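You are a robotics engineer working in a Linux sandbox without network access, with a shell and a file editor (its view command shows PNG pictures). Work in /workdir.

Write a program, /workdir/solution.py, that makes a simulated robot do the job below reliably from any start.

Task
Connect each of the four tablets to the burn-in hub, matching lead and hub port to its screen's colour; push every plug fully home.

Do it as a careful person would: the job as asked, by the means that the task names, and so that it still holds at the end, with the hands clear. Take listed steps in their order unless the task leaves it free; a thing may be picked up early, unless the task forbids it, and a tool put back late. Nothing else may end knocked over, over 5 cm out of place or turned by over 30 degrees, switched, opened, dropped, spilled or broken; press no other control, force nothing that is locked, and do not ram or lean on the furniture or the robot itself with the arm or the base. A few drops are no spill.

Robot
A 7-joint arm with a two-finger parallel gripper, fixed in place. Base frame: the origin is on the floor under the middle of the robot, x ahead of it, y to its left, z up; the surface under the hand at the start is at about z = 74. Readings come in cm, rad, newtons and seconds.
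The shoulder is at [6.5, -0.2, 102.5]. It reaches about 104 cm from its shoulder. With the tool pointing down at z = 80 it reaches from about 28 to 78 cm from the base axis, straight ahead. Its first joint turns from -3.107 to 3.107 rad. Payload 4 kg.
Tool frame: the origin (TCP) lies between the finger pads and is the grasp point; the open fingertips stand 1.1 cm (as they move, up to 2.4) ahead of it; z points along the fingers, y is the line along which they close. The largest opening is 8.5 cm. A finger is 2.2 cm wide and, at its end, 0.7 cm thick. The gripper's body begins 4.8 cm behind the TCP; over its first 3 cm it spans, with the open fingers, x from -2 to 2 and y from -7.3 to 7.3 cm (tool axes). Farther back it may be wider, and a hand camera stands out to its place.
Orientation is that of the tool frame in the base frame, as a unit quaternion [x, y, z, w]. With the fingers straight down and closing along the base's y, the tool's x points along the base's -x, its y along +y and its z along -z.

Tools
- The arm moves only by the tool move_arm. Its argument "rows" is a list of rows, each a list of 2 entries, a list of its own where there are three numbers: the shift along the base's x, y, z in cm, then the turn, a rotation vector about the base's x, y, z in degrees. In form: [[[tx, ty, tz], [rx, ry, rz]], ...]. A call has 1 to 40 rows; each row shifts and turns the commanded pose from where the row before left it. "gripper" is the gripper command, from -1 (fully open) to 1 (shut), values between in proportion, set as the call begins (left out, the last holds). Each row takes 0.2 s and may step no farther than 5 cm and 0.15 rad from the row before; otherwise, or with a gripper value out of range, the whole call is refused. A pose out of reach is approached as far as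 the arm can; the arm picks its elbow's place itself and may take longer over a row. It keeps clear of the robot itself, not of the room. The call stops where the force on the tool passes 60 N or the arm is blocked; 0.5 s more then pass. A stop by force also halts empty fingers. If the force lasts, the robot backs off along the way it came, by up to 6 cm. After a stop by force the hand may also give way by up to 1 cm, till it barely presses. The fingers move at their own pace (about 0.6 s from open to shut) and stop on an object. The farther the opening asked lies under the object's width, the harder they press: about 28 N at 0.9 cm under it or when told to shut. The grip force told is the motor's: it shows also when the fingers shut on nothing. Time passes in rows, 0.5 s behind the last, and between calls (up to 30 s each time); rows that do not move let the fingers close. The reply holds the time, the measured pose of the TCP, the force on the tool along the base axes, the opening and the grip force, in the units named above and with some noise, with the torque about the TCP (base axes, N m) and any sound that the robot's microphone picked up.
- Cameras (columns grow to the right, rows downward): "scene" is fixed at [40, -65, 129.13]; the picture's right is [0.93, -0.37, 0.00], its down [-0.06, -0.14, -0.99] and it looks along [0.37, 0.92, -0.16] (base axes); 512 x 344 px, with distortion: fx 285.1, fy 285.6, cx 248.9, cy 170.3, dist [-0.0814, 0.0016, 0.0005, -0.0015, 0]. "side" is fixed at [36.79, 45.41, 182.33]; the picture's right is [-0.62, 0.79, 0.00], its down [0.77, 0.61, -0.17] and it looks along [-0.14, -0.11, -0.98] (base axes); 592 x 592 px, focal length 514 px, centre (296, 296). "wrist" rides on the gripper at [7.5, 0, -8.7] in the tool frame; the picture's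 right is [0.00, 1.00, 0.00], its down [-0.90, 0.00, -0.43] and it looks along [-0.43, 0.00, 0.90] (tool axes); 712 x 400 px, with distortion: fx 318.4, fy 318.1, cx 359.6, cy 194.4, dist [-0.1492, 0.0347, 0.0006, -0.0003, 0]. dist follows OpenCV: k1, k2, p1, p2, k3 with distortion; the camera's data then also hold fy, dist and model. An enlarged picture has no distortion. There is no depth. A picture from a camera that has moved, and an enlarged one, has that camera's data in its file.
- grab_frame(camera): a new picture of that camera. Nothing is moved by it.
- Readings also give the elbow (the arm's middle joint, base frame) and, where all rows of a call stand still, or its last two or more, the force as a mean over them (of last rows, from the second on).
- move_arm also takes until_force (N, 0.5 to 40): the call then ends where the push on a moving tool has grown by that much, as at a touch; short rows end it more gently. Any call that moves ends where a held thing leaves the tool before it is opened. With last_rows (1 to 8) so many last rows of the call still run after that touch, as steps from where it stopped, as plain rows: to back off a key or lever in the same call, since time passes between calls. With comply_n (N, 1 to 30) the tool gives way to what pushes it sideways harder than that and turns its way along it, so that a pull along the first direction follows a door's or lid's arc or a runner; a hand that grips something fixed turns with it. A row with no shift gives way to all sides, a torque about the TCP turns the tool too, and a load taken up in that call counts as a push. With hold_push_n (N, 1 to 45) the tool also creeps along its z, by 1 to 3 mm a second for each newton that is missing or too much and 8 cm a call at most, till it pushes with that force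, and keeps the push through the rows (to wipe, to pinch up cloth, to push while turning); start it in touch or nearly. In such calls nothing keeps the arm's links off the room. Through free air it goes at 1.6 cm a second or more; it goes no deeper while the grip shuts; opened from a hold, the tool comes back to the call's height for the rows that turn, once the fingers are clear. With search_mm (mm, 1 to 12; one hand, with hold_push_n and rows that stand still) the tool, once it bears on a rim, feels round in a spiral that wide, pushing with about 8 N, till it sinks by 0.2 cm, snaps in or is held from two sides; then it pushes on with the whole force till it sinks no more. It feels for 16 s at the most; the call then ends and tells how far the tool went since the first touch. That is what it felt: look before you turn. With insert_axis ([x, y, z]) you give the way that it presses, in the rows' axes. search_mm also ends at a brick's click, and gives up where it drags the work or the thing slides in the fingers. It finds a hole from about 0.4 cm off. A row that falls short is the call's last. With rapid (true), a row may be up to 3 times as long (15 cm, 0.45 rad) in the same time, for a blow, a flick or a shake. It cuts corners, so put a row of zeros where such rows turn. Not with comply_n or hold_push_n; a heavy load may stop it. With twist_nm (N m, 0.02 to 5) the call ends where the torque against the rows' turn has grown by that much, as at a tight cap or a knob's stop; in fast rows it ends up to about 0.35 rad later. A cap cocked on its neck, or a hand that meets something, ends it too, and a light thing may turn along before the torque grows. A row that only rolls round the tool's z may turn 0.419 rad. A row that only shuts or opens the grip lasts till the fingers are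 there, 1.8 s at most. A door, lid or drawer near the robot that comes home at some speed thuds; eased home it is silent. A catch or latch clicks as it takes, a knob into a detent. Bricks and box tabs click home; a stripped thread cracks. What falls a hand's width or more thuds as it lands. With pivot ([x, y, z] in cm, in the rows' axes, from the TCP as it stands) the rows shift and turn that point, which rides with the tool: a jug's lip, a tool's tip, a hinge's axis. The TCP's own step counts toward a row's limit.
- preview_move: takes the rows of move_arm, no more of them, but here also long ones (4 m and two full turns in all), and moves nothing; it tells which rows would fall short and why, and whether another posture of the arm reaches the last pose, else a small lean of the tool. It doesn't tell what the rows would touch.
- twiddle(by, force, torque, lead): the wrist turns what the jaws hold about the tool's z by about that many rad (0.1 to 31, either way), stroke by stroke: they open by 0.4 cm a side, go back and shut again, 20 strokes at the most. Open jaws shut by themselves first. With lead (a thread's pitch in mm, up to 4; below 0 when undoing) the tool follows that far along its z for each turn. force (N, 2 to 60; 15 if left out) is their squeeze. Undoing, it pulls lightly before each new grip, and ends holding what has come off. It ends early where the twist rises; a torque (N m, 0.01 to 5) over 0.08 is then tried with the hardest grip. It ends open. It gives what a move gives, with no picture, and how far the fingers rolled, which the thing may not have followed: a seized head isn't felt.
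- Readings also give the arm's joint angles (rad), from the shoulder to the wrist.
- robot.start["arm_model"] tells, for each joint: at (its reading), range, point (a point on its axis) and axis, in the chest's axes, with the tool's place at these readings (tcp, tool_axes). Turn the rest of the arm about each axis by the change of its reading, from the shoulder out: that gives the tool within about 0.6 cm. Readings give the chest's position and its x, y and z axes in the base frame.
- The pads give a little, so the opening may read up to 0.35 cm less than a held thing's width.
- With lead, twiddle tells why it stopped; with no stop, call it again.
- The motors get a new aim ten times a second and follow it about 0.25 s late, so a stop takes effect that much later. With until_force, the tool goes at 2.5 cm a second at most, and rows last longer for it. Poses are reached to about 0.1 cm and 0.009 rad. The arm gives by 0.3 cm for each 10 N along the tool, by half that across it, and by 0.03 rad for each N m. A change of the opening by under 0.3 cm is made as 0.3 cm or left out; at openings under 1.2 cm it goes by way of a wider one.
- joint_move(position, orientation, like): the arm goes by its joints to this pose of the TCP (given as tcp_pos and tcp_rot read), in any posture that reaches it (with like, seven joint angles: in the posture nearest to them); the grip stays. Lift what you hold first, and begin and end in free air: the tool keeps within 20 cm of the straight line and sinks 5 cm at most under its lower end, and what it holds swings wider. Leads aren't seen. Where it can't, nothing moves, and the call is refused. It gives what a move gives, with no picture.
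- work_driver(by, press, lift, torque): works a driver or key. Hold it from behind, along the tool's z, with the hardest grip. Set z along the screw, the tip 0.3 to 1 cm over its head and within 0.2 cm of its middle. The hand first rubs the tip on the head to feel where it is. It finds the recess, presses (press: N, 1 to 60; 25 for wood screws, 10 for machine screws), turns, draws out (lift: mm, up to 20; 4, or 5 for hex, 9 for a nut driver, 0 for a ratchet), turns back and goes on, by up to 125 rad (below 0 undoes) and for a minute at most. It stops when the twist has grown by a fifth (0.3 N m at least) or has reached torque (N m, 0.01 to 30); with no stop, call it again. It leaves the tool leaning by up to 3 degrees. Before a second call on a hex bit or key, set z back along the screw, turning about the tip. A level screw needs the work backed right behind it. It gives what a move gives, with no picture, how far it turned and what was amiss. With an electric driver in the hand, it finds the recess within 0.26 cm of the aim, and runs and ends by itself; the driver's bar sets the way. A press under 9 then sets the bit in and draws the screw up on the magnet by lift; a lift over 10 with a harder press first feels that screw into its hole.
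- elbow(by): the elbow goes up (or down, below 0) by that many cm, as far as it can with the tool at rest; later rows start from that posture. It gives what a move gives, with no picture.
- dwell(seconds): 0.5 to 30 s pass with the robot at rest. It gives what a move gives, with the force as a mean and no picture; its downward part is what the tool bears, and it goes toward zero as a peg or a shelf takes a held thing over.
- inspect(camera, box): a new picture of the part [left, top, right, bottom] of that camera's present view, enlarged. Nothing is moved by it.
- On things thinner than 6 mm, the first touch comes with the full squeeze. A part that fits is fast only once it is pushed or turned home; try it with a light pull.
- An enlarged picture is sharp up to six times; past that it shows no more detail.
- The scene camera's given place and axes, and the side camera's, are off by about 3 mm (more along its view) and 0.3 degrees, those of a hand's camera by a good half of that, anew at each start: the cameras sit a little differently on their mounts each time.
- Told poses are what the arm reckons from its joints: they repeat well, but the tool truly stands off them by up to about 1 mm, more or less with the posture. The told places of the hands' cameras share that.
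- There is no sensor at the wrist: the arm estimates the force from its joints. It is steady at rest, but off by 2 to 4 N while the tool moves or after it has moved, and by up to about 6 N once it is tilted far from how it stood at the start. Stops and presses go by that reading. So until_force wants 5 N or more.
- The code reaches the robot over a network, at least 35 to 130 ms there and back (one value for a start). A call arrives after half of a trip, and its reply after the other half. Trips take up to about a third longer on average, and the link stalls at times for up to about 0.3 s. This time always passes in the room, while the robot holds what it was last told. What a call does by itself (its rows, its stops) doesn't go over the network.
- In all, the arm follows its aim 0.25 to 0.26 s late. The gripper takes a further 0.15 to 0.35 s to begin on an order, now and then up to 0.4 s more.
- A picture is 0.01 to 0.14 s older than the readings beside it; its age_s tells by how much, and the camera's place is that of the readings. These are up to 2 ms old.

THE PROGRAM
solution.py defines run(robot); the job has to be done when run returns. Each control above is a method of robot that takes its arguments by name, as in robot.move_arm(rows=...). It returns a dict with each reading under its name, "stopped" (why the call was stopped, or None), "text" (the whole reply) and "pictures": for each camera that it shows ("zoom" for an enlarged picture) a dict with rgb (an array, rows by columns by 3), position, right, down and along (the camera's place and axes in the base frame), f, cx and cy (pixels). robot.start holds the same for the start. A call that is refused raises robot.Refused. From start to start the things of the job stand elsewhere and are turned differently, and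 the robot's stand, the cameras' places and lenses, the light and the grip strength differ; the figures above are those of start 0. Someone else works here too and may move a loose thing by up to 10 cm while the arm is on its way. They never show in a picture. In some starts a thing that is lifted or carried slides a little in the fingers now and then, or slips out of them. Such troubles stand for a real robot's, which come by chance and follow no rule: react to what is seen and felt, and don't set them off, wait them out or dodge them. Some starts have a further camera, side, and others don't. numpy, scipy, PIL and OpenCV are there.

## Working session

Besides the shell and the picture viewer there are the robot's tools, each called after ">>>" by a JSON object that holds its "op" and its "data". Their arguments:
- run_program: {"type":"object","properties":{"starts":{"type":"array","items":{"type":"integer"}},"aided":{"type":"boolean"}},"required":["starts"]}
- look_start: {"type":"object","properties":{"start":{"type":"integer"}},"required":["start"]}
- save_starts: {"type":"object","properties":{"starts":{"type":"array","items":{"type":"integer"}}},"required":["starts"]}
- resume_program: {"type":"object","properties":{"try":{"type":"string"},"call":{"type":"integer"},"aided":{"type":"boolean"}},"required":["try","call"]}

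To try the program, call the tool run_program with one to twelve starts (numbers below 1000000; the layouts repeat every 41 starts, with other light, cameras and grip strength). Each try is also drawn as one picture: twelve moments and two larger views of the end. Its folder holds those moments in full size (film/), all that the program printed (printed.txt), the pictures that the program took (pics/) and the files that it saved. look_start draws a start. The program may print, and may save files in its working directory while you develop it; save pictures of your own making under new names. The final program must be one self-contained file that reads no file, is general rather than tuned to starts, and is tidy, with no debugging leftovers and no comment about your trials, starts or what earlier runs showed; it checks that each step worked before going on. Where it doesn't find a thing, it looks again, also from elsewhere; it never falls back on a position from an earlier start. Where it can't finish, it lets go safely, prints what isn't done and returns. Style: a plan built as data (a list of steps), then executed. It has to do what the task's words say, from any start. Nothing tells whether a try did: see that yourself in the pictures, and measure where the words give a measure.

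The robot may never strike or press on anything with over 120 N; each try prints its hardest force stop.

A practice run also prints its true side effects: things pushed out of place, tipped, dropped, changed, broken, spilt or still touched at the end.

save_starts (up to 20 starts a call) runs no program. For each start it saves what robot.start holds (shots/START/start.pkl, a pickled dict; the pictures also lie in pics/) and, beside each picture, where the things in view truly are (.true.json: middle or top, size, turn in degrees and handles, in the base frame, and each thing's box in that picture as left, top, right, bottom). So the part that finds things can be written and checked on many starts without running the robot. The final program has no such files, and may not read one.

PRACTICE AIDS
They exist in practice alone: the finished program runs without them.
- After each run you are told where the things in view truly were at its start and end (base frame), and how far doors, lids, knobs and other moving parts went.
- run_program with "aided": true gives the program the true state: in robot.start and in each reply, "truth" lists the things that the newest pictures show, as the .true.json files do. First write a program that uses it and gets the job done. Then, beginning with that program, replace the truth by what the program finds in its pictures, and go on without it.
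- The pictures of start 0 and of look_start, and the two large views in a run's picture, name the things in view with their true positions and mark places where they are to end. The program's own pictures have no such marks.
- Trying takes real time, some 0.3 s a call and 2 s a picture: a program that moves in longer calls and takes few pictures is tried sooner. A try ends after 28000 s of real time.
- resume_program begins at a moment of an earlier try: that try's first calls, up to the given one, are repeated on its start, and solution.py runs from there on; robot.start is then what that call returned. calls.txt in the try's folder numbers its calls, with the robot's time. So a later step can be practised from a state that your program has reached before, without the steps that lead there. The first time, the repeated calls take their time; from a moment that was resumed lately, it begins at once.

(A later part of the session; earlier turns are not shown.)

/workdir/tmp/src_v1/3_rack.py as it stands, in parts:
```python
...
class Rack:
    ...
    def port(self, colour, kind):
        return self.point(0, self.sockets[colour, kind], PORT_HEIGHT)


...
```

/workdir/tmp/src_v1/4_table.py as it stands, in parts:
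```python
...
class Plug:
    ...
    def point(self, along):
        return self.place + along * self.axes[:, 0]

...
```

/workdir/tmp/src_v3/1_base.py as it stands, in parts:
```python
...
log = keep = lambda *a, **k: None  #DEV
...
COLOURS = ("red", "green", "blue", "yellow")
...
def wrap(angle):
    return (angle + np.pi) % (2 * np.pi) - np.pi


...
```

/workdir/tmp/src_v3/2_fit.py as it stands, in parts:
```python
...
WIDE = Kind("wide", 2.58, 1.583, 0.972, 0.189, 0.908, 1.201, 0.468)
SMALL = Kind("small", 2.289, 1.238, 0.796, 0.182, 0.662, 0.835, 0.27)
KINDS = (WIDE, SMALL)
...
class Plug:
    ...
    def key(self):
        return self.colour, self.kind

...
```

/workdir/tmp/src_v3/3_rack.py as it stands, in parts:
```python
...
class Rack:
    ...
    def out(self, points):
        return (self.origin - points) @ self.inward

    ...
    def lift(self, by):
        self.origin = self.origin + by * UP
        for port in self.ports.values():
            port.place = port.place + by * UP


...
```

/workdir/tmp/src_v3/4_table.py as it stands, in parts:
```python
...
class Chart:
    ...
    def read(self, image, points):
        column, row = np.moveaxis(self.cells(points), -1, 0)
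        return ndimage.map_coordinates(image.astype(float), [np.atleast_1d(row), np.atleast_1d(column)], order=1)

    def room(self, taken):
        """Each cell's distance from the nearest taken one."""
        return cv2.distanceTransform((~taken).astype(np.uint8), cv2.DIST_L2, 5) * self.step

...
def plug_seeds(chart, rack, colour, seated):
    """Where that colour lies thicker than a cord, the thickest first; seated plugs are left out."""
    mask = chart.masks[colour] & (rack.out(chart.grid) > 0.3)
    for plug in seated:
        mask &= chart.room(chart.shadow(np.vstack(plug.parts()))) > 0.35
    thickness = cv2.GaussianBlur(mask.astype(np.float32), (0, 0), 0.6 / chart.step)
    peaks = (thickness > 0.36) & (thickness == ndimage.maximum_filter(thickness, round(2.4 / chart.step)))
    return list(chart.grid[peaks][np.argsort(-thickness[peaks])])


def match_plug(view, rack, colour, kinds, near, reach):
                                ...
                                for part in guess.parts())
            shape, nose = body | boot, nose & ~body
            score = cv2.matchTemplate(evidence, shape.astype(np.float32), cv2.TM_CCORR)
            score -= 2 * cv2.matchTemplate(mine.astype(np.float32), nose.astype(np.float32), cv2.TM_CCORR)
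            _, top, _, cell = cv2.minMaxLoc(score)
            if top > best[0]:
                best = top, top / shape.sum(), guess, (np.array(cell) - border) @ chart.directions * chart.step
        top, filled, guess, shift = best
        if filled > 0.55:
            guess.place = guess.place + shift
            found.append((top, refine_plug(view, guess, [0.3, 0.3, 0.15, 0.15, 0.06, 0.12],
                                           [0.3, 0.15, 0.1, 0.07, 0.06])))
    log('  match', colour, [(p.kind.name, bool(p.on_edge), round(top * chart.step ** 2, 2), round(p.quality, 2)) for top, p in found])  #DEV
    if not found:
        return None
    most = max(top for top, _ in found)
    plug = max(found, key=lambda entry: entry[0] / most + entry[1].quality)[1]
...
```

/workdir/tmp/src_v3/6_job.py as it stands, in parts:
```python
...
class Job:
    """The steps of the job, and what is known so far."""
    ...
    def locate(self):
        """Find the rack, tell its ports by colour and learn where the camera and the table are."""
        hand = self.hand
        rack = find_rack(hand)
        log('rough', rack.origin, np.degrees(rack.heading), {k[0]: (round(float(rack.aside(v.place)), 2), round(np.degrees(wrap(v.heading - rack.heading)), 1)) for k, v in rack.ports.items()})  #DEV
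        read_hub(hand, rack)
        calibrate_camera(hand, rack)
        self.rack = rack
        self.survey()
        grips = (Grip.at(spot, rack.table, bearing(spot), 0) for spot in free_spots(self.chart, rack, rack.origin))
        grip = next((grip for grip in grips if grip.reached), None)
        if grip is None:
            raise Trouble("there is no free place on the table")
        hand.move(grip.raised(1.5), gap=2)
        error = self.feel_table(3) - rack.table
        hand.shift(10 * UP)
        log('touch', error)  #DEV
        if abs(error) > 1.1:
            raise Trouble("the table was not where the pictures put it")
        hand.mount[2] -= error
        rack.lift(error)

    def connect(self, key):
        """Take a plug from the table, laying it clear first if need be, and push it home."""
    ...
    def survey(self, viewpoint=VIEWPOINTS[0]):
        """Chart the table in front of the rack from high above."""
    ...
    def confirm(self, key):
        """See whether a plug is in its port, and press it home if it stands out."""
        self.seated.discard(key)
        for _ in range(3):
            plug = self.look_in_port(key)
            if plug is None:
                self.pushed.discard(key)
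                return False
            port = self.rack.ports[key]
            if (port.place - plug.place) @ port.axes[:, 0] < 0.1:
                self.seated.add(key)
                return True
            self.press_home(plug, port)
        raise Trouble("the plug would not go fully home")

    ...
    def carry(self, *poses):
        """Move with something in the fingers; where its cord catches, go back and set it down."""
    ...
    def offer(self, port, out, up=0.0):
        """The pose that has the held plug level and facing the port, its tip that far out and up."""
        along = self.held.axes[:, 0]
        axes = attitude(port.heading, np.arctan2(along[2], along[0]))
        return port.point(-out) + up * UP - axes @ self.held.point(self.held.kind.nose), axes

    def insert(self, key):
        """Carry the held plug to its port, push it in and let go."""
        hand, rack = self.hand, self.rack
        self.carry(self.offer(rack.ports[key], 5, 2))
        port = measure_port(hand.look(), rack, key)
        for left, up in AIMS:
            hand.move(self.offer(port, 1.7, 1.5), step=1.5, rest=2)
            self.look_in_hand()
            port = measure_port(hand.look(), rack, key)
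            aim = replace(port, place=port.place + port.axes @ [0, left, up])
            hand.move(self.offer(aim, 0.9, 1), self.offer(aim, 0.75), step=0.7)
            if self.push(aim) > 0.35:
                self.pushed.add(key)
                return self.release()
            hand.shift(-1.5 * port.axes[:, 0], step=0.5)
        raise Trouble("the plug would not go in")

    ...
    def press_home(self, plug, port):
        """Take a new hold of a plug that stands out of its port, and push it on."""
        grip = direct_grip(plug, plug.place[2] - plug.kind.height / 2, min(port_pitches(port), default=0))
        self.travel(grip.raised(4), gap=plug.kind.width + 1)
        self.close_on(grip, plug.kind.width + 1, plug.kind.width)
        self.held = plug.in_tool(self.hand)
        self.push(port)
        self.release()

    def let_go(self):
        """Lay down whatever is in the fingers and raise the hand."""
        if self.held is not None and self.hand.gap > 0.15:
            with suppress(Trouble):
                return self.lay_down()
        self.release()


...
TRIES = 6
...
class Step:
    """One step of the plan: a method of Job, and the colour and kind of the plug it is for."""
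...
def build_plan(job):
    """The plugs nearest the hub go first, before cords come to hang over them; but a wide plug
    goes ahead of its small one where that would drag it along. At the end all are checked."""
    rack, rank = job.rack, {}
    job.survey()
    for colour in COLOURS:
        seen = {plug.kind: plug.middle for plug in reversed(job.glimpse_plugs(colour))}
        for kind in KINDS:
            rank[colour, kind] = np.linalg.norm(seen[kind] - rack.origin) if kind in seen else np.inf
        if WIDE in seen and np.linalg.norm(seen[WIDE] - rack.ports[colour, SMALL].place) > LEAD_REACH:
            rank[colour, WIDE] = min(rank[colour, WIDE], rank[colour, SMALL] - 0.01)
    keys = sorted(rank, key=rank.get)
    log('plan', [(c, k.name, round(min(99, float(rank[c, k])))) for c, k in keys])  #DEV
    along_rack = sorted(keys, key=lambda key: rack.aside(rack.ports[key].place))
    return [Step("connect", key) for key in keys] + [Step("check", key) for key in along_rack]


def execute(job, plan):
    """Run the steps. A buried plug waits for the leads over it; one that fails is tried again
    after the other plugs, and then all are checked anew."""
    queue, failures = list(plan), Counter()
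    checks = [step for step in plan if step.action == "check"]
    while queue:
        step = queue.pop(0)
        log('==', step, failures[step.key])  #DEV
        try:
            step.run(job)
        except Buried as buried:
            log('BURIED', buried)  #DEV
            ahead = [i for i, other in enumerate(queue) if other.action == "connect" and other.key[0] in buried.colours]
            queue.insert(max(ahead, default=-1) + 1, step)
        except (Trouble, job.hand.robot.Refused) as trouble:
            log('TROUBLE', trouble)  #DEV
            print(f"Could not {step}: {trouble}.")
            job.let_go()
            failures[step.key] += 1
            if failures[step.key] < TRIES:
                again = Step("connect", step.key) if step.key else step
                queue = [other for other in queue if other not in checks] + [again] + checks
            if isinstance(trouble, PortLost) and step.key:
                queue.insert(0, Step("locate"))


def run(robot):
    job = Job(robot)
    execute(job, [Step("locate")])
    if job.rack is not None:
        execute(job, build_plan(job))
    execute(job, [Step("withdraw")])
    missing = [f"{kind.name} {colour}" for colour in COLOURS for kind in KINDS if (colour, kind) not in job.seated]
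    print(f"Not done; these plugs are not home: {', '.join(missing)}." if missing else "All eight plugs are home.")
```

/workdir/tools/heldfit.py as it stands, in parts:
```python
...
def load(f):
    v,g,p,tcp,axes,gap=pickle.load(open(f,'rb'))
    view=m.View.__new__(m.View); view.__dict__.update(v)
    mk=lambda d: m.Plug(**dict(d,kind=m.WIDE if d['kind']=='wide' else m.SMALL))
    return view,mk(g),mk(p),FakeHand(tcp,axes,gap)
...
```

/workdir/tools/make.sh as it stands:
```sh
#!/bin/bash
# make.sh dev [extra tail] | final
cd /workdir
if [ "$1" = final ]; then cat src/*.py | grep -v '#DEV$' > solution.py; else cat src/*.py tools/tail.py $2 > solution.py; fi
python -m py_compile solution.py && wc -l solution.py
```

```bash
cd /workdir && for s in 25 26 28; do echo "--- $s"; grep -E "EXP|HIGH|DRAW|LAY|TIP|BURIED|TROUBLE|==.*(connect|locate)" runs/016_start$s/log.txt | cut -c1-130;  grep CHECK runs/016_start$s/log.txt | tail -8; done; grep "port red small" runs/016_start28/log.txt
python - <<'EOF'
import cv2, numpy as np, glob
ims=[]
for s in (25,26,31):
    im=cv2.imread(f'/workdir/runs/016_start{s}/film.png')
    ims.append(im[620:860,640:1280])
cv2.imwrite('/workdir/tmp/a.png',cv2.resize(np.vstack(ims),None,fx=1.6,fy=1.6,interpolation=cv2.INTER_CUBIC))
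EOF
```

```text
--- 25
[  0     0] == locate 0
[ 41    40] == connect the wide blue plug 0
[ 56    61] EXP blue wide port
[ 60    72] TROUBLE EXPERIMENT drop
[ 62    75] == connect the wide red plug 0
[ 75    83] BURIED it lies under the blue lead
[ 75    83] == connect the wide yellow plug 0
[ 86    92] BURIED it lies under the blue lead
[ 86    92] == connect the small yellow plug 0
[101   109] EXP yellow small port
[105   122] TROUBLE EXPERIMENT drop
[107   125] == connect the small red plug 0
[124   142] EXP red small None
[146   169] == connect the small blue plug 0
[161   187] EXP blue small mid
[164   194] TROUBLE EXPERIMENT drop
[166   197] == connect the wide green plug 0
[181   214] EXP green wide None
[205   244] == connect the small green plug 0
[219   261] EXP green small half
[238   283] EXP half depth 0.3024200424553188
[258   304] == connect the wide blue plug 1
[296   341] == connect the wide yellow plug 0
[341   378] TROUBLE the plug was not found
[343   382] == connect the wide red plug 0
[357   398] EXP red wide lost
[359   406] TROUBLE the marks over the red port could not be measured
[359   406] LAY 9.5 10.0 True 0
[363   414] == locate 0
[389   449] == connect the small yellow plug 1
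[426   485] == connect the small blue plug 1
[463   522] == connect the wide yellow plug 1
[477   538] EXP yellow wide half
[496   556] EXP half depth 0.41778546888524815
[516   577] == connect the wide red plug 1
[528   589] DRAW 12 from [-9.591  3.035  1.746] by [13.723 12.932  0.25 ]
[547   622] DRAW 6 from [-5.004  0.424  1.842] by [-16.797  -2.85    0.25 ]
[556   640] TROUBLE the arm fell short of its aim (stopped in row 10: the force on the tool changed by as much as was asked; the c
[558   644] == connect the wide red plug 2
[625   711] CHECK blue small [-0.112  0.057 -0.017] -8.46 1.0
[648   734] CHECK blue small [-0.091  0.059 -0.043] -7.66 1.0
[651   737] CHECK yellow wide [ 0.006 -0.025 -0.004] 0.16 0.98
[654   739] CHECK green wide [ 0.009 -0.004  0.054] 0.18 1.0
[657   740] CHECK blue wide [-0.044  0.031  0.068] -2.72 1.0
[660   742] CHECK red wide [0.016 0.029 0.002] 0.02 0.88
[663   744] CHECK green small [0.002 0.018 0.043] 0.82 1.0
[666   747] CHECK red small [0.008 0.024 0.022] 0.06 1.0
--- 26
[  0     0] == locate 0
[ 42    42] == connect the wide yellow plug 0
[ 57    63] EXP yellow wide port
[ 61    71] TROUBLE EXPERIMENT drop
[ 63    74] == connect the wide red plug 0
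[ 75    82] HIGH 2.810789395298314
[ 79    91] LAY 12.4 -1.6 True 0
[ 99   118] EXP red wide port
[103   128] TROUBLE EXPERIMENT drop
[105   131] == connect the small red plug 0
[120   147] EXP red small None
[143   177] == connect the small yellow plug 0
[158   194] EXP yellow small mid
[161   203] TROUBLE EXPERIMENT drop
[163   206] == connect the wide blue plug 0
[176   217] HIGH 2.7958721837236693
[180   226] LAY 19.1 -18.8 True 0
[199   253] EXP blue wide None
[223   281] == connect the wide green plug 0
[234   289] BURIED it lies under the red and yellow lead
[234   289] == connect the small blue plug 0
[244   298] BURIED it lies under the yellow lead
[244   298] == connect the small green plug 0
[259   316] EXP green small half
[279   340] EXP half depth 0.30611882766760345
[299   362] == connect the wide yellow plug 1
[338   400] == connect the wide red plug 1
[376   436] == connect the small yellow plug 1
[412   472] == connect the small blue plug 0
[422   480] HIGH 2.0553010684382245
[422   480] TIP -1
[438   500] DRAW 10 from [-8.858  0.528  2.157] by [-10.106  17.243   0.25 ]
[461   542] EXP blue small lost
[463   547] TROUBLE the marks over the blue port could not be measured
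[463   547] LAY 9.5 -13.1 True 0
[467   555] == locate 0
[493   591] == connect the wide green plug 0
[503   598] HIGH 2.7859379682655794
[507   606] LAY 10.5 26.3 True 0
[523   628] DRAW 4 from [-2.905  0.029  1.801] by [-1.031 -6.84   0.25 ]
[542   655] HIGH 2.787479219512707
[546   664] LAY 8.6 26.3 True 0
[564   687] DRAW 5 from [-3.993  0.005  1.86 ] by [-3.425 -8.291  0.25 ]
[581   711] HIGH 2.8252712529926027
[585   720] LAY 11.4 14.8 True 0
[589   730] TROUBLE the plug could not be laid clear for a grip
[591   733] == connect the small blue plug 1
[627   769] == connect the wide green plug 1
[639   779] DRAW 4 from [-2.91  -0.027  1.904] by [-11.634  -3.188   0.25 ]
[648   797] TROUBLE the arm fell short of its aim (stopped in row 11: the force on the tool changed by as much as was asked; the c
[650   800] == connect the wide green plug 2
[660   807] HIGH 2.824696639465394
[664   816] LAY 9.5 23.4 True 0
[683   844] EXP green wide half
[704   869] EXP half depth 0.4800508018564747
[730   896] CHECK blue small [ 0.012 -0.021 -0.009] 0.19 1.0
[733   898] CHECK yellow wide [ 0.005 -0.011 -0.027] 0.06 1.0
[736   900] CHECK green wide [-0.001  0.024  0.006] -0.37 0.93
[739   902] CHECK blue wide [-0.003 -0.001  0.022] -0.0 0.93
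[742   904] CHECK red wide [-0.053  0.056  0.045] -3.77 1.0
[745   906] CHECK green small [-0.141 -0.008  0.004] -0.65 1.0
[769   932] CHECK green small [-0.006  0.017 -0.018] -0.35 1.0
[772   934] CHECK red small [-0.094 -0.059 -0.017] 8.56 1.0
--- 28
[  0     0] == locate 0
[ 43    47] == connect the wide yellow plug 0
[ 58    71] EXP yellow wide port
[ 62    78] TROUBLE EXPERIMENT drop
[ 64    81] == connect the wide red plug 0
[ 79    99] EXP red wide port
[ 83   108] TROUBLE EXPERIMENT drop
[ 85   112] == connect the small red plug 0
[100   130] EXP red small None
[102   138] TROUBLE the marks over the red port could not be measured
[102   138] LAY 7.6 31.1 True 0
[106   147] == locate 0
[134   187] == connect the small yellow plug 0
[149   205] EXP yellow small mid
[152   213] TROUBLE EXPERIMENT drop
[154   217] == connect the wide green plug 0
[165   227] BURIED it lies under the red and yellow lead
[165   227] == connect the wide blue plug 0
[176   237] BURIED it lies under the yellow lead
[176   237] == connect the small green plug 0
[191   257] EXP green small None
[213   284] == connect the small blue plug 0
[228   304] EXP blue small half
[248   330] EXP half depth 0.45229317928918517
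[267   352] == connect the wide yellow plug 1
[305   392] == connect the wide red plug 1
[343   431] == connect the small red plug 1
[353   440] BURIED it lies under the green and yellow lead
[353   440] == connect the small yellow plug 1
[363   450] BURIED it lies under the blue lead
[363   450] == connect the wide blue plug 0
[374   459] HIGH None
[376   463] DRAW 14 from [-12.924   0.475   1.961] by [-3.016  8.611  0.25 ]
[395   494] DRAW 25 from [-13.552  -5.534   1.855] by [15.267 -9.524  0.25 ]
[416   533] EXP blue wide lost
[418   545] TROUBLE the marks over the blue port could not be measured
[418   545] LAY 10.5 1.3 True 0
[422   555] == locate 0
[446   590] == connect the small yellow plug 1
[482   633] == connect the wide green plug 0
[496   651] EXP green wide half
[515   677] EXP half depth 0.4393514227301531
[536   701] == connect the small red plug 1
[554   724] TROUBLE the marks over the red port could not be measured
[554   724] LAY 7.6 36.8 True 0
[558   733] == locate 0
[586   774] == connect the wide blue plug 1
[623   815] == connect the small red plug 2
[639   835] TROUBLE the marks over the red port could not be measured
[639   835] LAY 7.6 30.1 True 0
[643   844] == locate 0
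[669   882] == connect the small red plug 3
[708   925] CHECK yellow small [ 0.007 -0.017 -0.012] -0.44 1.0
[711   928] CHECK blue small [-0.034 -0.01   0.009] 1.96 1.0
[714   930] CHECK yellow wide [ 0.001 -0.001 -0.042] -0.35 0.94
[717   932] CHECK green wide [0.    0.032 0.008] -0.3 0.92
[720   934] CHECK blue wide [0.013 0.012 0.06 ] 0.58 0.95
[723   936] CHECK red wide [-0.007  0.042  0.035] 0.1 0.89
[726   939] CHECK green small [0.01  0.014 0.028] -0.65 1.0
[729   942] CHECK red small [0.002 0.011 0.018] 0.06 1.0
[102   138]   port red small [ 0.414 -0.001  0.005] -0.17 1.0 1.045
[554   724]   port red small [ 0.36  -0.191  0.013] -0.15 1.0 0.342
[639   835]   port red small [ 0.419 -0.002  0.005] -0.33 1.0 1.045
[685   901]   port red small [ 0.247 -0.301  0.023] -0.3 1.0 0.081
[688   903]   port red small [ 0.003 -0.003 -0.004] 0.05 0.8 0.022
[704   920]   port red small [ 0.055 -0.002  0.007] -0.0 1.0 0.038
[728   942]   port red small [ 0.011 -0.019  0.002] 0.0 1.0 0.038
```

View /workdir/tmp/a.png

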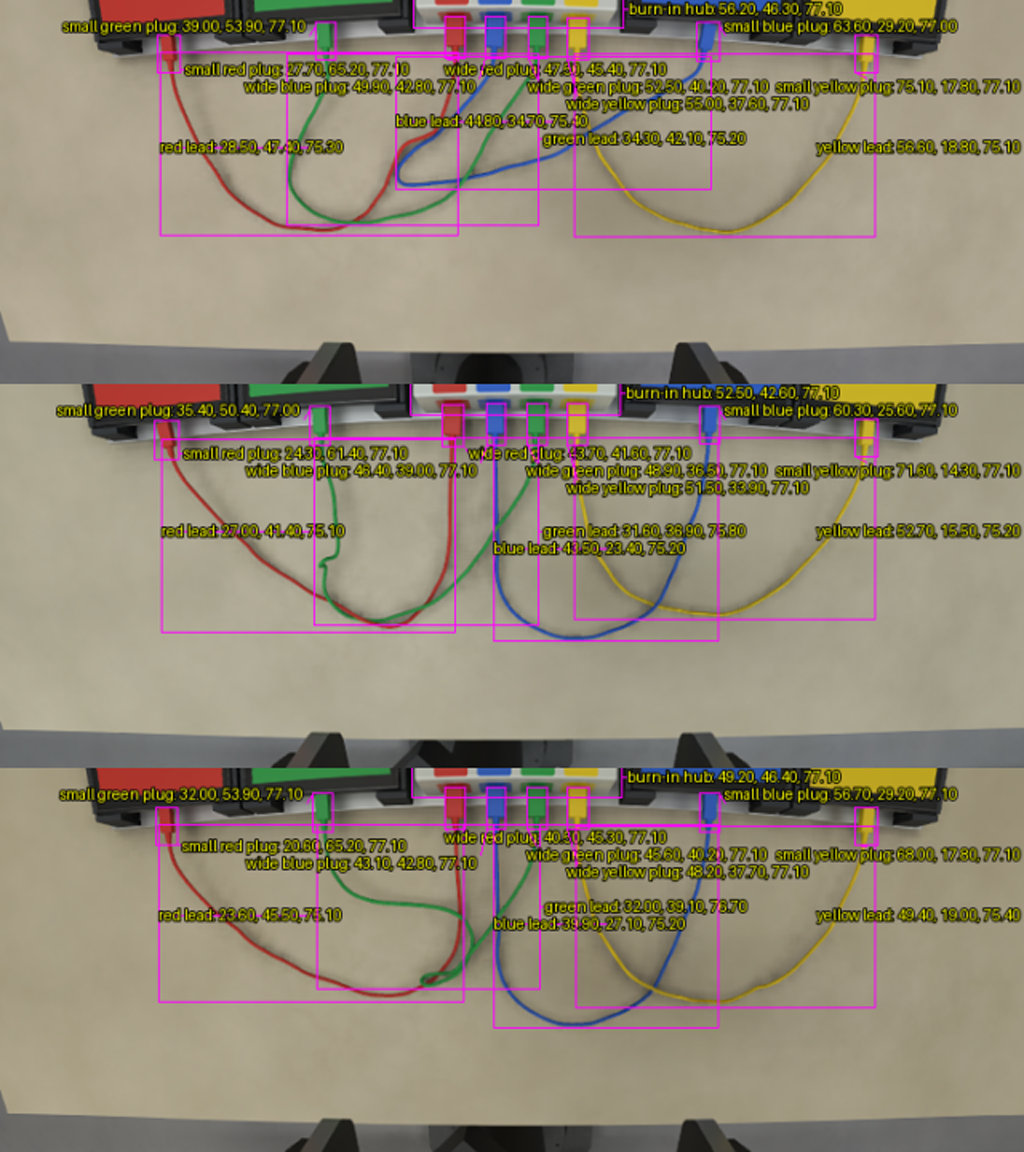

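```bash
cd /workdir && sed -n '/^\[296 .*== connect the wide yellow/,/TROUBLE/p' runs/016_start25/log.txt | cut -c1-200; ls runs/016_start25/pics | sed -n '1,3p'; ls runs/016_start25/*.png | tr '\n' ' '; grep -n "inspect\|grab" runs/016_start26/calls.txt | tail -4; grep -h "port .* small" runs/01[35]_start*/log.txt | awk '{print $NF}' | sort -n | tail -20 | tr '\n' ' '
python - <<'EOF'
import pickle,cv2,numpy as np,glob
v,p=pickle.load(open('/workdir/runs/016_start28/port_102.pkl','rb'))
fs=sorted(glob.glob('/workdir/runs/016_start25/hover_3[0-4]*.png'))
ims=[v['rgb'][:,:,::-1]]+[cv2.resize(cv2.imread(f),(712,400)) for f in fs[:2]]
c=cv2.imread(sorted(glob.glob('/workdir/runs/016_start25/chart_3[0-4]*.png'))[0]); ims.append(cv2.resize(c,(712,400)))
while len(ims)<4: ims.append(ims[0]*0)
cv2.imwrite('/workdir/tmp/a.png',np.vstack([np.hstack(ims[:2]),np.hstack(ims[2:4])]))
EOF
```

```text
[296   341] == connect the wide yellow plug 0
[304   343]   match yellow [('small', False, 3.94, 1.0), ('small', True, 3.91, 0.83)]
[305   343]   match yellow [('wide', False, 2.66, 0.78)]
[307   348]   match yellow []
[309   352]   match yellow [('wide', True, 2.74, 0.68), ('small', False, 3.21, 0.9), ('small', True, 2.3, 0.44)]
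[317   356]   match yellow [('wide', False, 2.69, 0.8)]
[319   361]   match yellow []
[327   364]   match yellow []
[328   364]   match yellow []
[336   369]   match yellow [('wide', True, 3.06, 0.67), ('small', False, 3.35, 0.97), ('small', True, 2.74, 0.87)]
[337   369]   match yellow [('wide', False, 3.58, 0.8), ('wide', True, 2.96, 0.5), ('small', False, 2.76, 0.5), ('small', True, 2.68, 0.67)]
[339   375]   match yellow []
[341   378]   match yellow [('wide', True, 2.65, 0.29), ('small', False, 3.21, 0.9), ('small', True, 2.29, 0.46)]
[341   378] TROUBLE the plug was not found
000_scene.json
000_scene.png
000_side.json
runs/016_start25/chart_021.png runs/016_start25/chart_031.png runs/016_start25/chart_048.png runs/016_start25/chart_069.png runs/016_start25/chart_082.png runs/016_start25/chart_093.png runs/016_start25/chart_114.png runs/016_start25/chart_153.png runs/016_start25/chart_173.png runs/016_start25/chart_212.png runs/016_start25/chart_265.png runs/016_start25/chart_303.png runs/016_start25/chart_316.png runs/016_start25/chart_326.png runs/016_start25/chart_335.png runs/016_start25/chart_350.png runs/016_start25/chart_386.png runs/016_start25/chart_396.png runs/016_start25/chart_433.png runs/016_start25/chart_470.png runs/016_start25/chart_523.png runs/016_start25/chart_542.png runs/016_start25/chart_565.png runs/016_start25/film.png runs/016_start25/hover_052.png runs/016_start25/hover_075.png runs/016_start25/hover_086.png runs/016_start25/hover_097.png runs/016_start25/hover_120.png runs/016_start25/hover_157.png runs/016_start25/hover_177.png runs/016_start25/hover_215.png runs/016_start25/hover_269.png runs/016_start25/hover_307.png runs/016_start25/hover_309.png runs/016_start25/hover_319.png runs/016_start25/hover_339.png runs/016_start25/hover_341.png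 runs/016_start25/hover_353.png runs/016_start25/hover_400.png runs/016_start25/hover_436.png runs/016_start25/hover_473.png runs/016_start25/hover_526.png runs/016_start25/hover_545.png runs/016_start25/hover_568.png 768:768 931.8 s grab_frame
769:769 931.9 s inspect
771:771 934.3 s grab_frame
772:772 934.4 s inspect
0.06 0.06 0.06 0.06 0.061 0.061 0.062 0.071 0.073 0.074 0.074 0.074 0.08 0.081 0.081 0.082 0.082 0.083 0.085 0.086 
```

View /workdir/tmp/a.png

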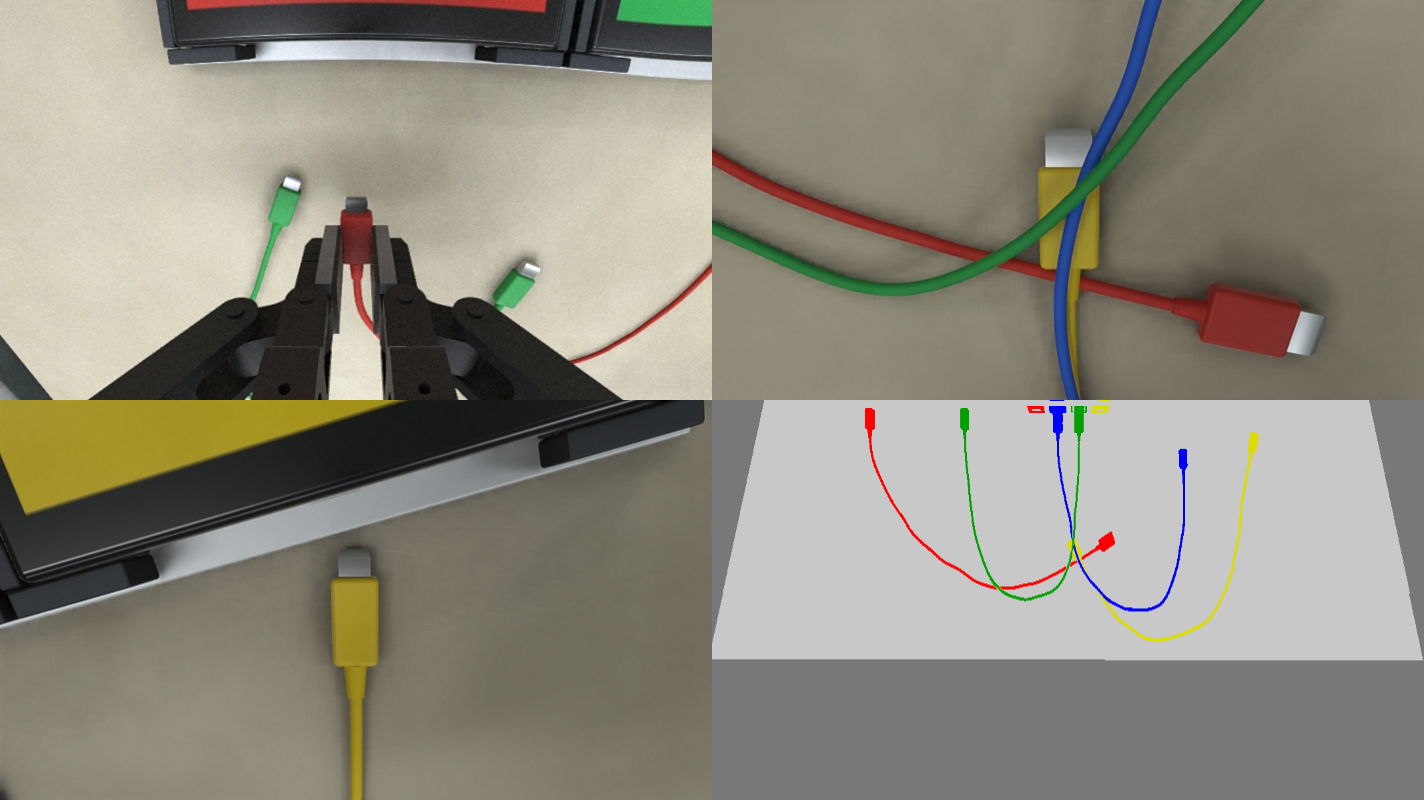

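```bash
cd /workdir && sed -n '/^\[625 /,/^\[648 /p' runs/016_start25/log.txt | cut -c1-150; cat tools/dev.py; python - <<'EOF'
import re
def sub(f,a,b):
    s=open(f).read(); assert s.count(a)==1,(f,a,s.count(a)); open(f,'w').write(s.replace(a,b))
J='src/6_job.py'
sub(J,"self.carry(self.offer(rack.ports[key], 5, 2))","self.carry(self.offer(rack.ports[key], 3.2, 3))")
sub(J,'''        """See whether a plug is in its port, and press it home if it stands out."""
        self.seated.discard(key)
        for _ in range(3):
''','''        """See whether a plug is in its port, and press it home if it stands out or askew."""
        self.seated.discard(key)
        for attempt in range(3):
''')
sub(J,'''            if (port.place - plug.place) @ port.axes[:, 0] < 0.1:
                self.seated.add(key)
                return True
            self.press_home(plug, port)
''','''            proud = (port.place - plug.place) @ port.axes[:, 0]
            if proud < 0.1 and (attempt or abs(wrap(plug.heading - port.heading)) < 0.05):
                self.seated.add(key)
                return True
            self.press_home(replace(port, place=port.point(-proud)), port)
''')
sub(J,'''"""Take a new hold of a plug that stands out of its port, and push it on."""''','''"""Take a new, straight hold of a plug that stands in its port, and push it on."""''')
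sub('src/4_table.py',"if filled > 0.55:","if filled > 0.35:")
sub('src/4_table.py','''    mask = chart.masks[colour] & (rack.out(chart.grid) > 0.3)
''','''    bridged = chart.room(chart.room(chart.masks[colour]) > 0.5) > 0.5
    mask = (chart.masks[colour] | bridged & chart.clutter) & (rack.out(chart.grid) > 0.3)
''')
EOF
cat > tmp/exp_check.py <<'EOF'


def build_plan(job):
    job.pushed = set(product(COLOURS, KINDS))
    return [Step("check", key) for key in [("red", SMALL), ("red", WIDE), ("red", SMALL), ("red", WIDE), ("green", SMALL)]]
EOF
tools/make.sh dev tmp/exp_check.py
```

```text
[625   711] CHECK blue small [-0.112  0.057 -0.017] -8.46 1.0
[629   718]   grip gap 1.28 [-0.005 -0.003 -0.034] [-1.4 -0.9 -1. ]
[630   719]   push 0.74 0.548 [-2.5  0.5  1. ] [-0.04  -0.025] 
[631   719]   push 0.94 0.555 [-7.7  0.3  2.7] [-0.078 -0.049] 
[632   720]   push 1.14 0.562 [-10.4   0.8   3.1] [-0.088 -0.058] 
[633   721]   push 1.34 0.577 [-13.    1.    4.4] [-0.097 -0.053] 
[634   722]   push 1.54 0.579 [-15.8   0.1   5.4] [-0.096 -0.056] 
[635   722]   push 1.74 0.595 [-20.6   1.8   7.1] [-0.089 -0.06 ] 
[636   723]   push 1.94 0.599 [-23.3   2.3   8. ] [-0.089 -0.07 ] 
[637   724]   push 2.14 0.628 [-26.4   2.1   8.6] [-0.101 -0.083] 
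[638   725]   push 2.34 0.675 [-27.8   2.    9.2] [-0.115 -0.113] 
[639   725]   push 2.54 0.682 [-28.2   1.2   9.4] [-0.135 -0.127] 
[640   726]   push 2.74 0.695 [-28.3   0.8   9.2] [-0.138 -0.125] 
[641   727]   push 2.94 0.7 [-28.6   0.3   9. ] [-0.138 -0.134] 
[642   728]   push 3.14 0.708 [-28.6   0.3   8.8] [-0.143 -0.147] 
[647   734]   port blue small [0.004 0.008 0.004] 0.09 1.0 0.038
[648   734] CHECK blue small [-0.091  0.059 -0.043] -7.66 1.0
import glob,json,pickle,cv2,numpy as np,os
def build(*parts):
    src=''.join(open(f).read() for f in (parts or sorted(glob.glob('/workdir/src/*.py'))))
    import types,sys
    m=types.ModuleType('sol'); sys.modules['sol']=m; exec(compile(src,'sol','exec'),m.__dict__); return m
def pic(f):
    p=json.load(open(f[:-4]+'.json')); p={k:(np.array(v) if isinstance(v,list) else v) for k,v in p.items()}
    p['rgb']=cv2.imread(f)[:,:,::-1].copy(); return p
np.set_printoptions(precision=3,suppress=True,linewidth=200)
1515 solution.py
```

>>> {"op": "resume_program", "data": {"try": "016_start26", "call": 771}}

```text
start 26: the program ran to its end; ended at 1039 s after 92 calls; force stops 0; side effects: none; picture: runs/017_start26/film.png
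truly, at the start (base frame, cm): red lead middle [30.9, 19.3, 74.3]; wide red plug middle [45.8, 23.7, 74.4], turned -41.0 degrees; small red plug middle [34.8, 34.9, 74.4], turned -43.0 degrees; green lead middle [9.2, 33.1, 73.7]; wide green plug middle [21.7, 42.4, 74.4], turned -23.0 degrees; small green plug middle [7.4, 48.7, 74.4], turned -24.0 degrees; blue lead middle [43.6, -1.2, 73.7]; wide blue plug middle [42.3, 14.5, 74.5], turned -25.0 degrees; small blue plug middle [56.4, 7.9, 74.4], turned -25.0 degrees; yellow lead middle [42.8, 13.6, 74.2]; wide yellow plug middle [41.7, 29.2, 74.4], turned -27.0 degrees; small yellow plug middle [55.8, 22.7, 74.4], turned -26.0 degrees; green screen tablet middle [44.4, 59.3, 77.1], turned -45.0 degrees; burn-in hub middle [52.7, 42.8, 77.1], turned -45.0 degrees; red screen tablet middle [33.1, 70.6, 77.1], turned -45.0 degrees
truly, at the end (base frame, cm): red lead middle [26.9, 41.9, 75.1]; wide red plug middle [44.0, 41.8, 77.0], turned -45.0 degrees; small red plug middle [24.2, 61.6, 77.1], turned -44.0 degrees; green lead middle [31.7, 37.0, 75.8]; wide green plug middle [49.1, 36.7, 77.1], turned -46.0 degrees; small green plug middle [35.4, 50.4, 77.1], turned -45.0 degrees; blue lead middle [43.6, 23.4, 75.2]; wide blue plug middle [46.6, 39.2, 77.1], turned -45.0 degrees; small blue plug middle [60.3, 25.6, 77.1], turned -45.0 degrees; yellow lead middle [52.8, 15.6, 75.2]; wide yellow plug middle [51.6, 34.1, 77.1], turned -45.0 degrees; small yellow plug middle [71.6, 14.3, 77.1], turned -45.0 degrees; burn-in hub middle [52.7, 42.8, 77.1], turned -45.0 degrees
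Not done; these plugs are not home: wide green, wide blue, small blue, wide yellow, small yellow.
```

```bash
cd /workdir && grep -E "CHECK|TROUBLE|push|gap" runs/017_start26/log.txt | cut -c1-120; python - <<'EOF'
def sub(f,a,b):
    s=open(f).read(); assert s.count(a)==1,(f,a,s.count(a)); open(f,'w').write(s.replace(a,b))
J='src/6_job.py'
sub(J,'''        hand.mount[2] -= error
        rack.lift(error)
''','''        hand.mount[2] -= error
        rack.lift(error)
        self.survey()
''')
sub(J,'''    rack, rank = job.rack, {}
    job.survey()
''','''    rack, rank = job.rack, {}
''')
s=open(J).read()
i=s.index('def execute(job, plan):')
s=s[:i]+'''def execute(job, plan):
    """Run the steps and tell whether all worked in the end. A buried plug waits for the leads
    over it. A step that fails is tried again, in turn at once and after the other plugs, and
    then all plugs are checked anew."""
    queue, failures = list(plan), Counter()
    checks = [step for step in plan if step.action == "check"]
    while queue:
        step = queue.pop(0)
        log('==', step, failures[step.key])  #DEV
        try:
            step.run(job)
        except Buried as buried:
            log('BURIED', buried)  #DEV
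            ahead = [i for i, other in enumerate(queue)
                     if other.action == "connect" and other.key[0] in buried.colours]
            queue.insert(max(ahead, default=-1) + 1, step)
        except (Trouble, job.hand.robot.Refused) as trouble:
            log('TROUBLE', trouble)  #DEV
            print(f"A try to {step} failed: {trouble}.")
            job.let_go()
            failures[step.key] += 1
            if failures[step.key] < TRIES:
                work = [other for other in queue if other not in checks]
                again = [Step("connect", step.key) if step.key else step]
                queue = (again + work if failures[step.key] % 2 else work + again) + checks
            if isinstance(trouble, PortLost) and step.key:
                queue.insert(0, Step("locate"))
    return max(failures.values(), default=0) < TRIES


def run(robot):
    job = Job(robot)
    if execute(job, [Step("locate")]):
        execute(job, build_plan(job))
    execute(job, [Step("withdraw")])
    missing = [f"{kind.name} {colour}" for colour, kind in product(COLOURS, KINDS)
               if (colour, kind) not in job.seated]
    print(f"Not done; these plugs are not home: {', '.join(missing)}." if missing
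          else "All eight plugs are home.")
'''
open(J,'w').write(s)
EOF
ls runs/016_start25/pics | grep -E "^3(0[4-9])" ; ls shots | wc -l; python - <<'EOF'
import pickle,glob,numpy as np
S=set()
for f in glob.glob('/workdir/shots/*/start.pkl'):
    d=pickle.load(open(f,'rb'))
    S.add((tuple(np.round(d['chest position'],0)),))
print(S); print(d.keys()); print(d['arm_model'])
EOF
```

```text
[ 31   975] CHECK red small [-0.098 -0.055 -0.021] 8.64 1.0
[ 35   982]   grip gap 1.24 [-0.026  0.014  0.06 ] [-1.7  0.1  0.6]
[ 36   983]   push 0.76 0.562 [-4.1 -1.7  1.1] [-0.008  0.01 ] 
[ 37   984]   push 0.96 0.559 [-5.9 -1.8  1.7] [-0.01 -0.  ] 
[ 38   984]   push 1.16 0.624 [-7.6 -2.   2.4] [ 0.044 -0.026] 
[ 39   985]   push 1.36 0.678 [-11.5  -3.1   3.7] [ 0.051 -0.026] 
[ 40   986]   push 1.56 0.686 [-14.3  -4.2   4.3] [ 0.062 -0.002] 
[ 41   987]   push 1.76 0.69 [-17.8  -5.1   5.7] [ 0.076 -0.002] 
[ 42   987]   push 1.96 0.693 [-19.8  -5.6   6.5] [ 0.071 -0.003] 
[ 43   988]   push 2.16 0.696 [-24.5  -6.9   7.8] [ 0.08  -0.007] 
[ 44   989]   push 2.36 0.698 [-27.8  -7.5   9. ] [ 0.079 -0.019] 
[ 45   990]   push 2.56 0.709 [-29.1  -7.    9.8] [ 0.071 -0.038] 
[ 46   990]   push 2.76 0.721 [-29.4  -5.7   9.8] [ 0.068 -0.054] 
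[ 47   991]   push 2.96 0.733 [-29.3  -5.9   9.6] [ 0.066 -0.063] 
[ 48   992]   push 3.16 0.738 [-29.   -5.2   9.7] [ 0.069 -0.081] 
[ 54   999] CHECK red small [ 0.001  0.008 -0.027] 0.19 1.0
[ 57  1002] CHECK red wide [-0.041  0.066  0.069] -3.77 1.0
[ 61  1009]   grip gap 1.6 [-0.038 -0.005  0.005] [-3.2  0.3  1.3]
[ 62  1010]   push 1.07 0.868 [-4.4  0.2  2. ] [ 0.001 -0.006] 
[ 63  1011]   push 1.27 0.874 [-5.8 -0.3  2.1] [ 0.004 -0.008] 
[ 64  1012]   push 1.47 1.042 [-7.1 -0.7  1.8] [-0.001  0.   ] 
[ 65  1012]   push 1.67 1.098 [-9.3  0.1  3.2] [ 0.014 -0.009] 
[ 66  1013]   push 1.87 1.242 [-11.2   1.1   4.3] [ 0.077 -0.026] 
[ 67  1014]   push 2.07 1.241 [-14.4   1.2   5.1] [ 0.08  -0.025] 
[ 68  1015]   push 2.27 1.243 [-16.2   1.4   5.9] [ 0.085 -0.031] 
[ 69  1015]   push 2.47 1.246 [-20.1   1.5   7.5] [ 0.075 -0.026] 
[ 70  1016]   push 2.67 1.247 [-24.3   1.4   9.3] [ 0.09  -0.042] 
[ 71  1017]   push 2.87 1.257 [-27.3   0.9  10.3] [ 0.078 -0.055] 
[ 72  1018]   push 3.07 1.258 [-27.    0.3  10.1] [ 0.083 -0.071] 
[ 73  1018]   push 3.27 1.276 [-27.1   0.8   9.5] [ 0.064 -0.081] 
[ 74  1019]   push 3.47 1.275 [-27.9   1.1   9. ] [ 0.054 -0.098] 
[ 75  1020]   push 3.67 1.288 [-27.3   1.4   9.1] [ 0.051 -0.107] 
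[ 76  1021]   push 3.87 1.307 [-27.2   0.3   8.9] [ 0.033 -0.134] 
[ 82  1028] CHECK red wide [-0.005  0.015  0.034] 0.49 1.0
[ 85  1031] CHECK red small [ 0.002  0.007 -0.03 ] 0.74 1.0
[ 88  1034] CHECK red wide [-0.018  0.011  0.039] 0.45 1.0
[ 91  1037] CHECK green small [-0.001  0.012 -0.018] -0.41 1.0
308_wrist.json
308_wrist.png
50
{((np.float64(0.0), np.float64(0.0), np.float64(102.0)),)}
dict_keys(['stopped', 'text', 't', 'tcp_pos', 'tcp_rot', 'wrist_force', 'wrist_torque', 'finger_gap', 'finger_force', 'joint angles', 'elbow', 'chest position', 'chest axes', 'pictures', 'arm_model'])
{'at': [-0.5243, 0.61802, -1.15419, 1.38195, 0.56025, 1.49278, 2.54329], 'range': [[-3.05433, 3.05433], [-2.19911, 2.19911], [-3.05433, 3.05433], [0.03491, 2.53073], [-3.05433, 3.05433], [-2.04204, 2.04204], [-3.05433, 3.05433]], 'point': [[6.0, 0.0, -12.84], [5.73, -0.47, 0.0], [15.96, -7.12, 17.15], [26.24, -12.76, 34.63], [43.13, -0.61, 33.35], [51.86, 5.34, 32.54], [51.85, 5.36, 15.79]], 'axis': [[0.0, 0.0, 1.0], [0.5007, 0.8656, 0.0], [-0.5016, 0.2901, -0.815], [-0.4425, 0.7235, 0.5299], [-0.8243, -0.5608, 0.0774], [-0.5625, 0.8268, 0.0002], [-0.0003, -0.0004, 1.0]], 'slides': [False, False, False, False, False, False, False], 'tcp': [51.86, 5.37, 1.58], 'tool_axes': [[-1.0, 0.0009, -0.0003], [0.0009, 1.0, 0.0004], [0.0003, 0.0004, -1.0]]}
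```

```bash
cd /workdir && grep -E "^29[3-7] " runs/016_start25/calls.txt; cat > tmp/exp_res.py <<'EOF'


def build_plan(job):
    job.pushed = {("red", SMALL), ("green", WIDE), ("green", SMALL), ("blue", WIDE)}
    job.put_off = {("yellow", WIDE)}
    keys = [("yellow", WIDE), ("red", WIDE), ("yellow", SMALL), ("blue", SMALL)]
    return [Step("connect", key) for key in keys] + [Step("check", key) for key in product(COLOURS, KINDS)]
EOF
tools/make.sh dev tmp/exp_res.py
```

```text
293 339.0 s move_arm
294 340.8 s move_arm
295 340.8 s grab_frame
296 340.9 s inspect
297 343.3 s move_arm
1522 solution.py
```

>>> {"op": "resume_program", "data": {"try": "016_start25", "call": 295}}

```text
start 25: the program ran to its end; ended at 733 s after 343 calls; force stops 0; side effects: none; picture: runs/018_start25/film.png
truly, at the start (base frame, cm): red lead middle [30.8, 25.2, 74.2]; wide red plug middle [45.9, 29.3, 74.4], turned -41.0 degrees; small red plug middle [35.0, 40.4, 74.4], turned -45.0 degrees; green lead middle [6.1, 42.1, 73.6]; wide green plug middle [21.8, 42.5, 74.4], turned -59.0 degrees; small green plug middle [13.7, 55.8, 74.4], turned -58.0 degrees; blue lead middle [51.7, 16.0, 74.2]; wide blue plug middle [56.3, 31.1, 74.4], turned -46.0 degrees; small blue plug middle [66.9, 19.7, 74.4], turned -47.0 degrees; yellow lead middle [45.2, 15.8, 74.3]; wide yellow plug middle [42.9, 31.1, 74.4], turned -25.0 degrees; small yellow plug middle [57.2, 26.1, 74.4], turned -20.0 degrees; burn-in hub middle [56.2, 46.3, 77.1], turned -45.0 degrees; green screen tablet middle [47.9, 62.8, 77.1], turned -45.0 degrees
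truly, at the end (base frame, cm): red lead middle [31.6, 45.0, 75.2]; wide red plug middle [47.6, 45.3, 77.1], turned -45.0 degrees; small red plug middle [27.7, 65.2, 77.1], turned -44.0 degrees; green lead middle [34.6, 40.4, 75.3]; wide green plug middle [52.7, 40.2, 77.1], turned -45.0 degrees; small green plug middle [39.0, 53.9, 77.1], turned -46.0 degrees; blue lead middle [45.7, 29.9, 75.2]; wide blue plug middle [50.1, 42.8, 77.1], turned -45.0 degrees; small blue plug middle [63.8, 29.2, 77.1], turned -45.0 degrees; yellow lead middle [56.5, 18.9, 75.3]; wide yellow plug middle [55.2, 37.7, 77.1], turned -45.0 degrees; small yellow plug middle [75.1, 17.8, 77.1], turned -45.0 degrees; burn-in hub middle [56.2, 46.4, 77.1], turned -45.0 degrees
A try to check the small red plug failed: the plug is not in its port.
All eight plugs are home.
```

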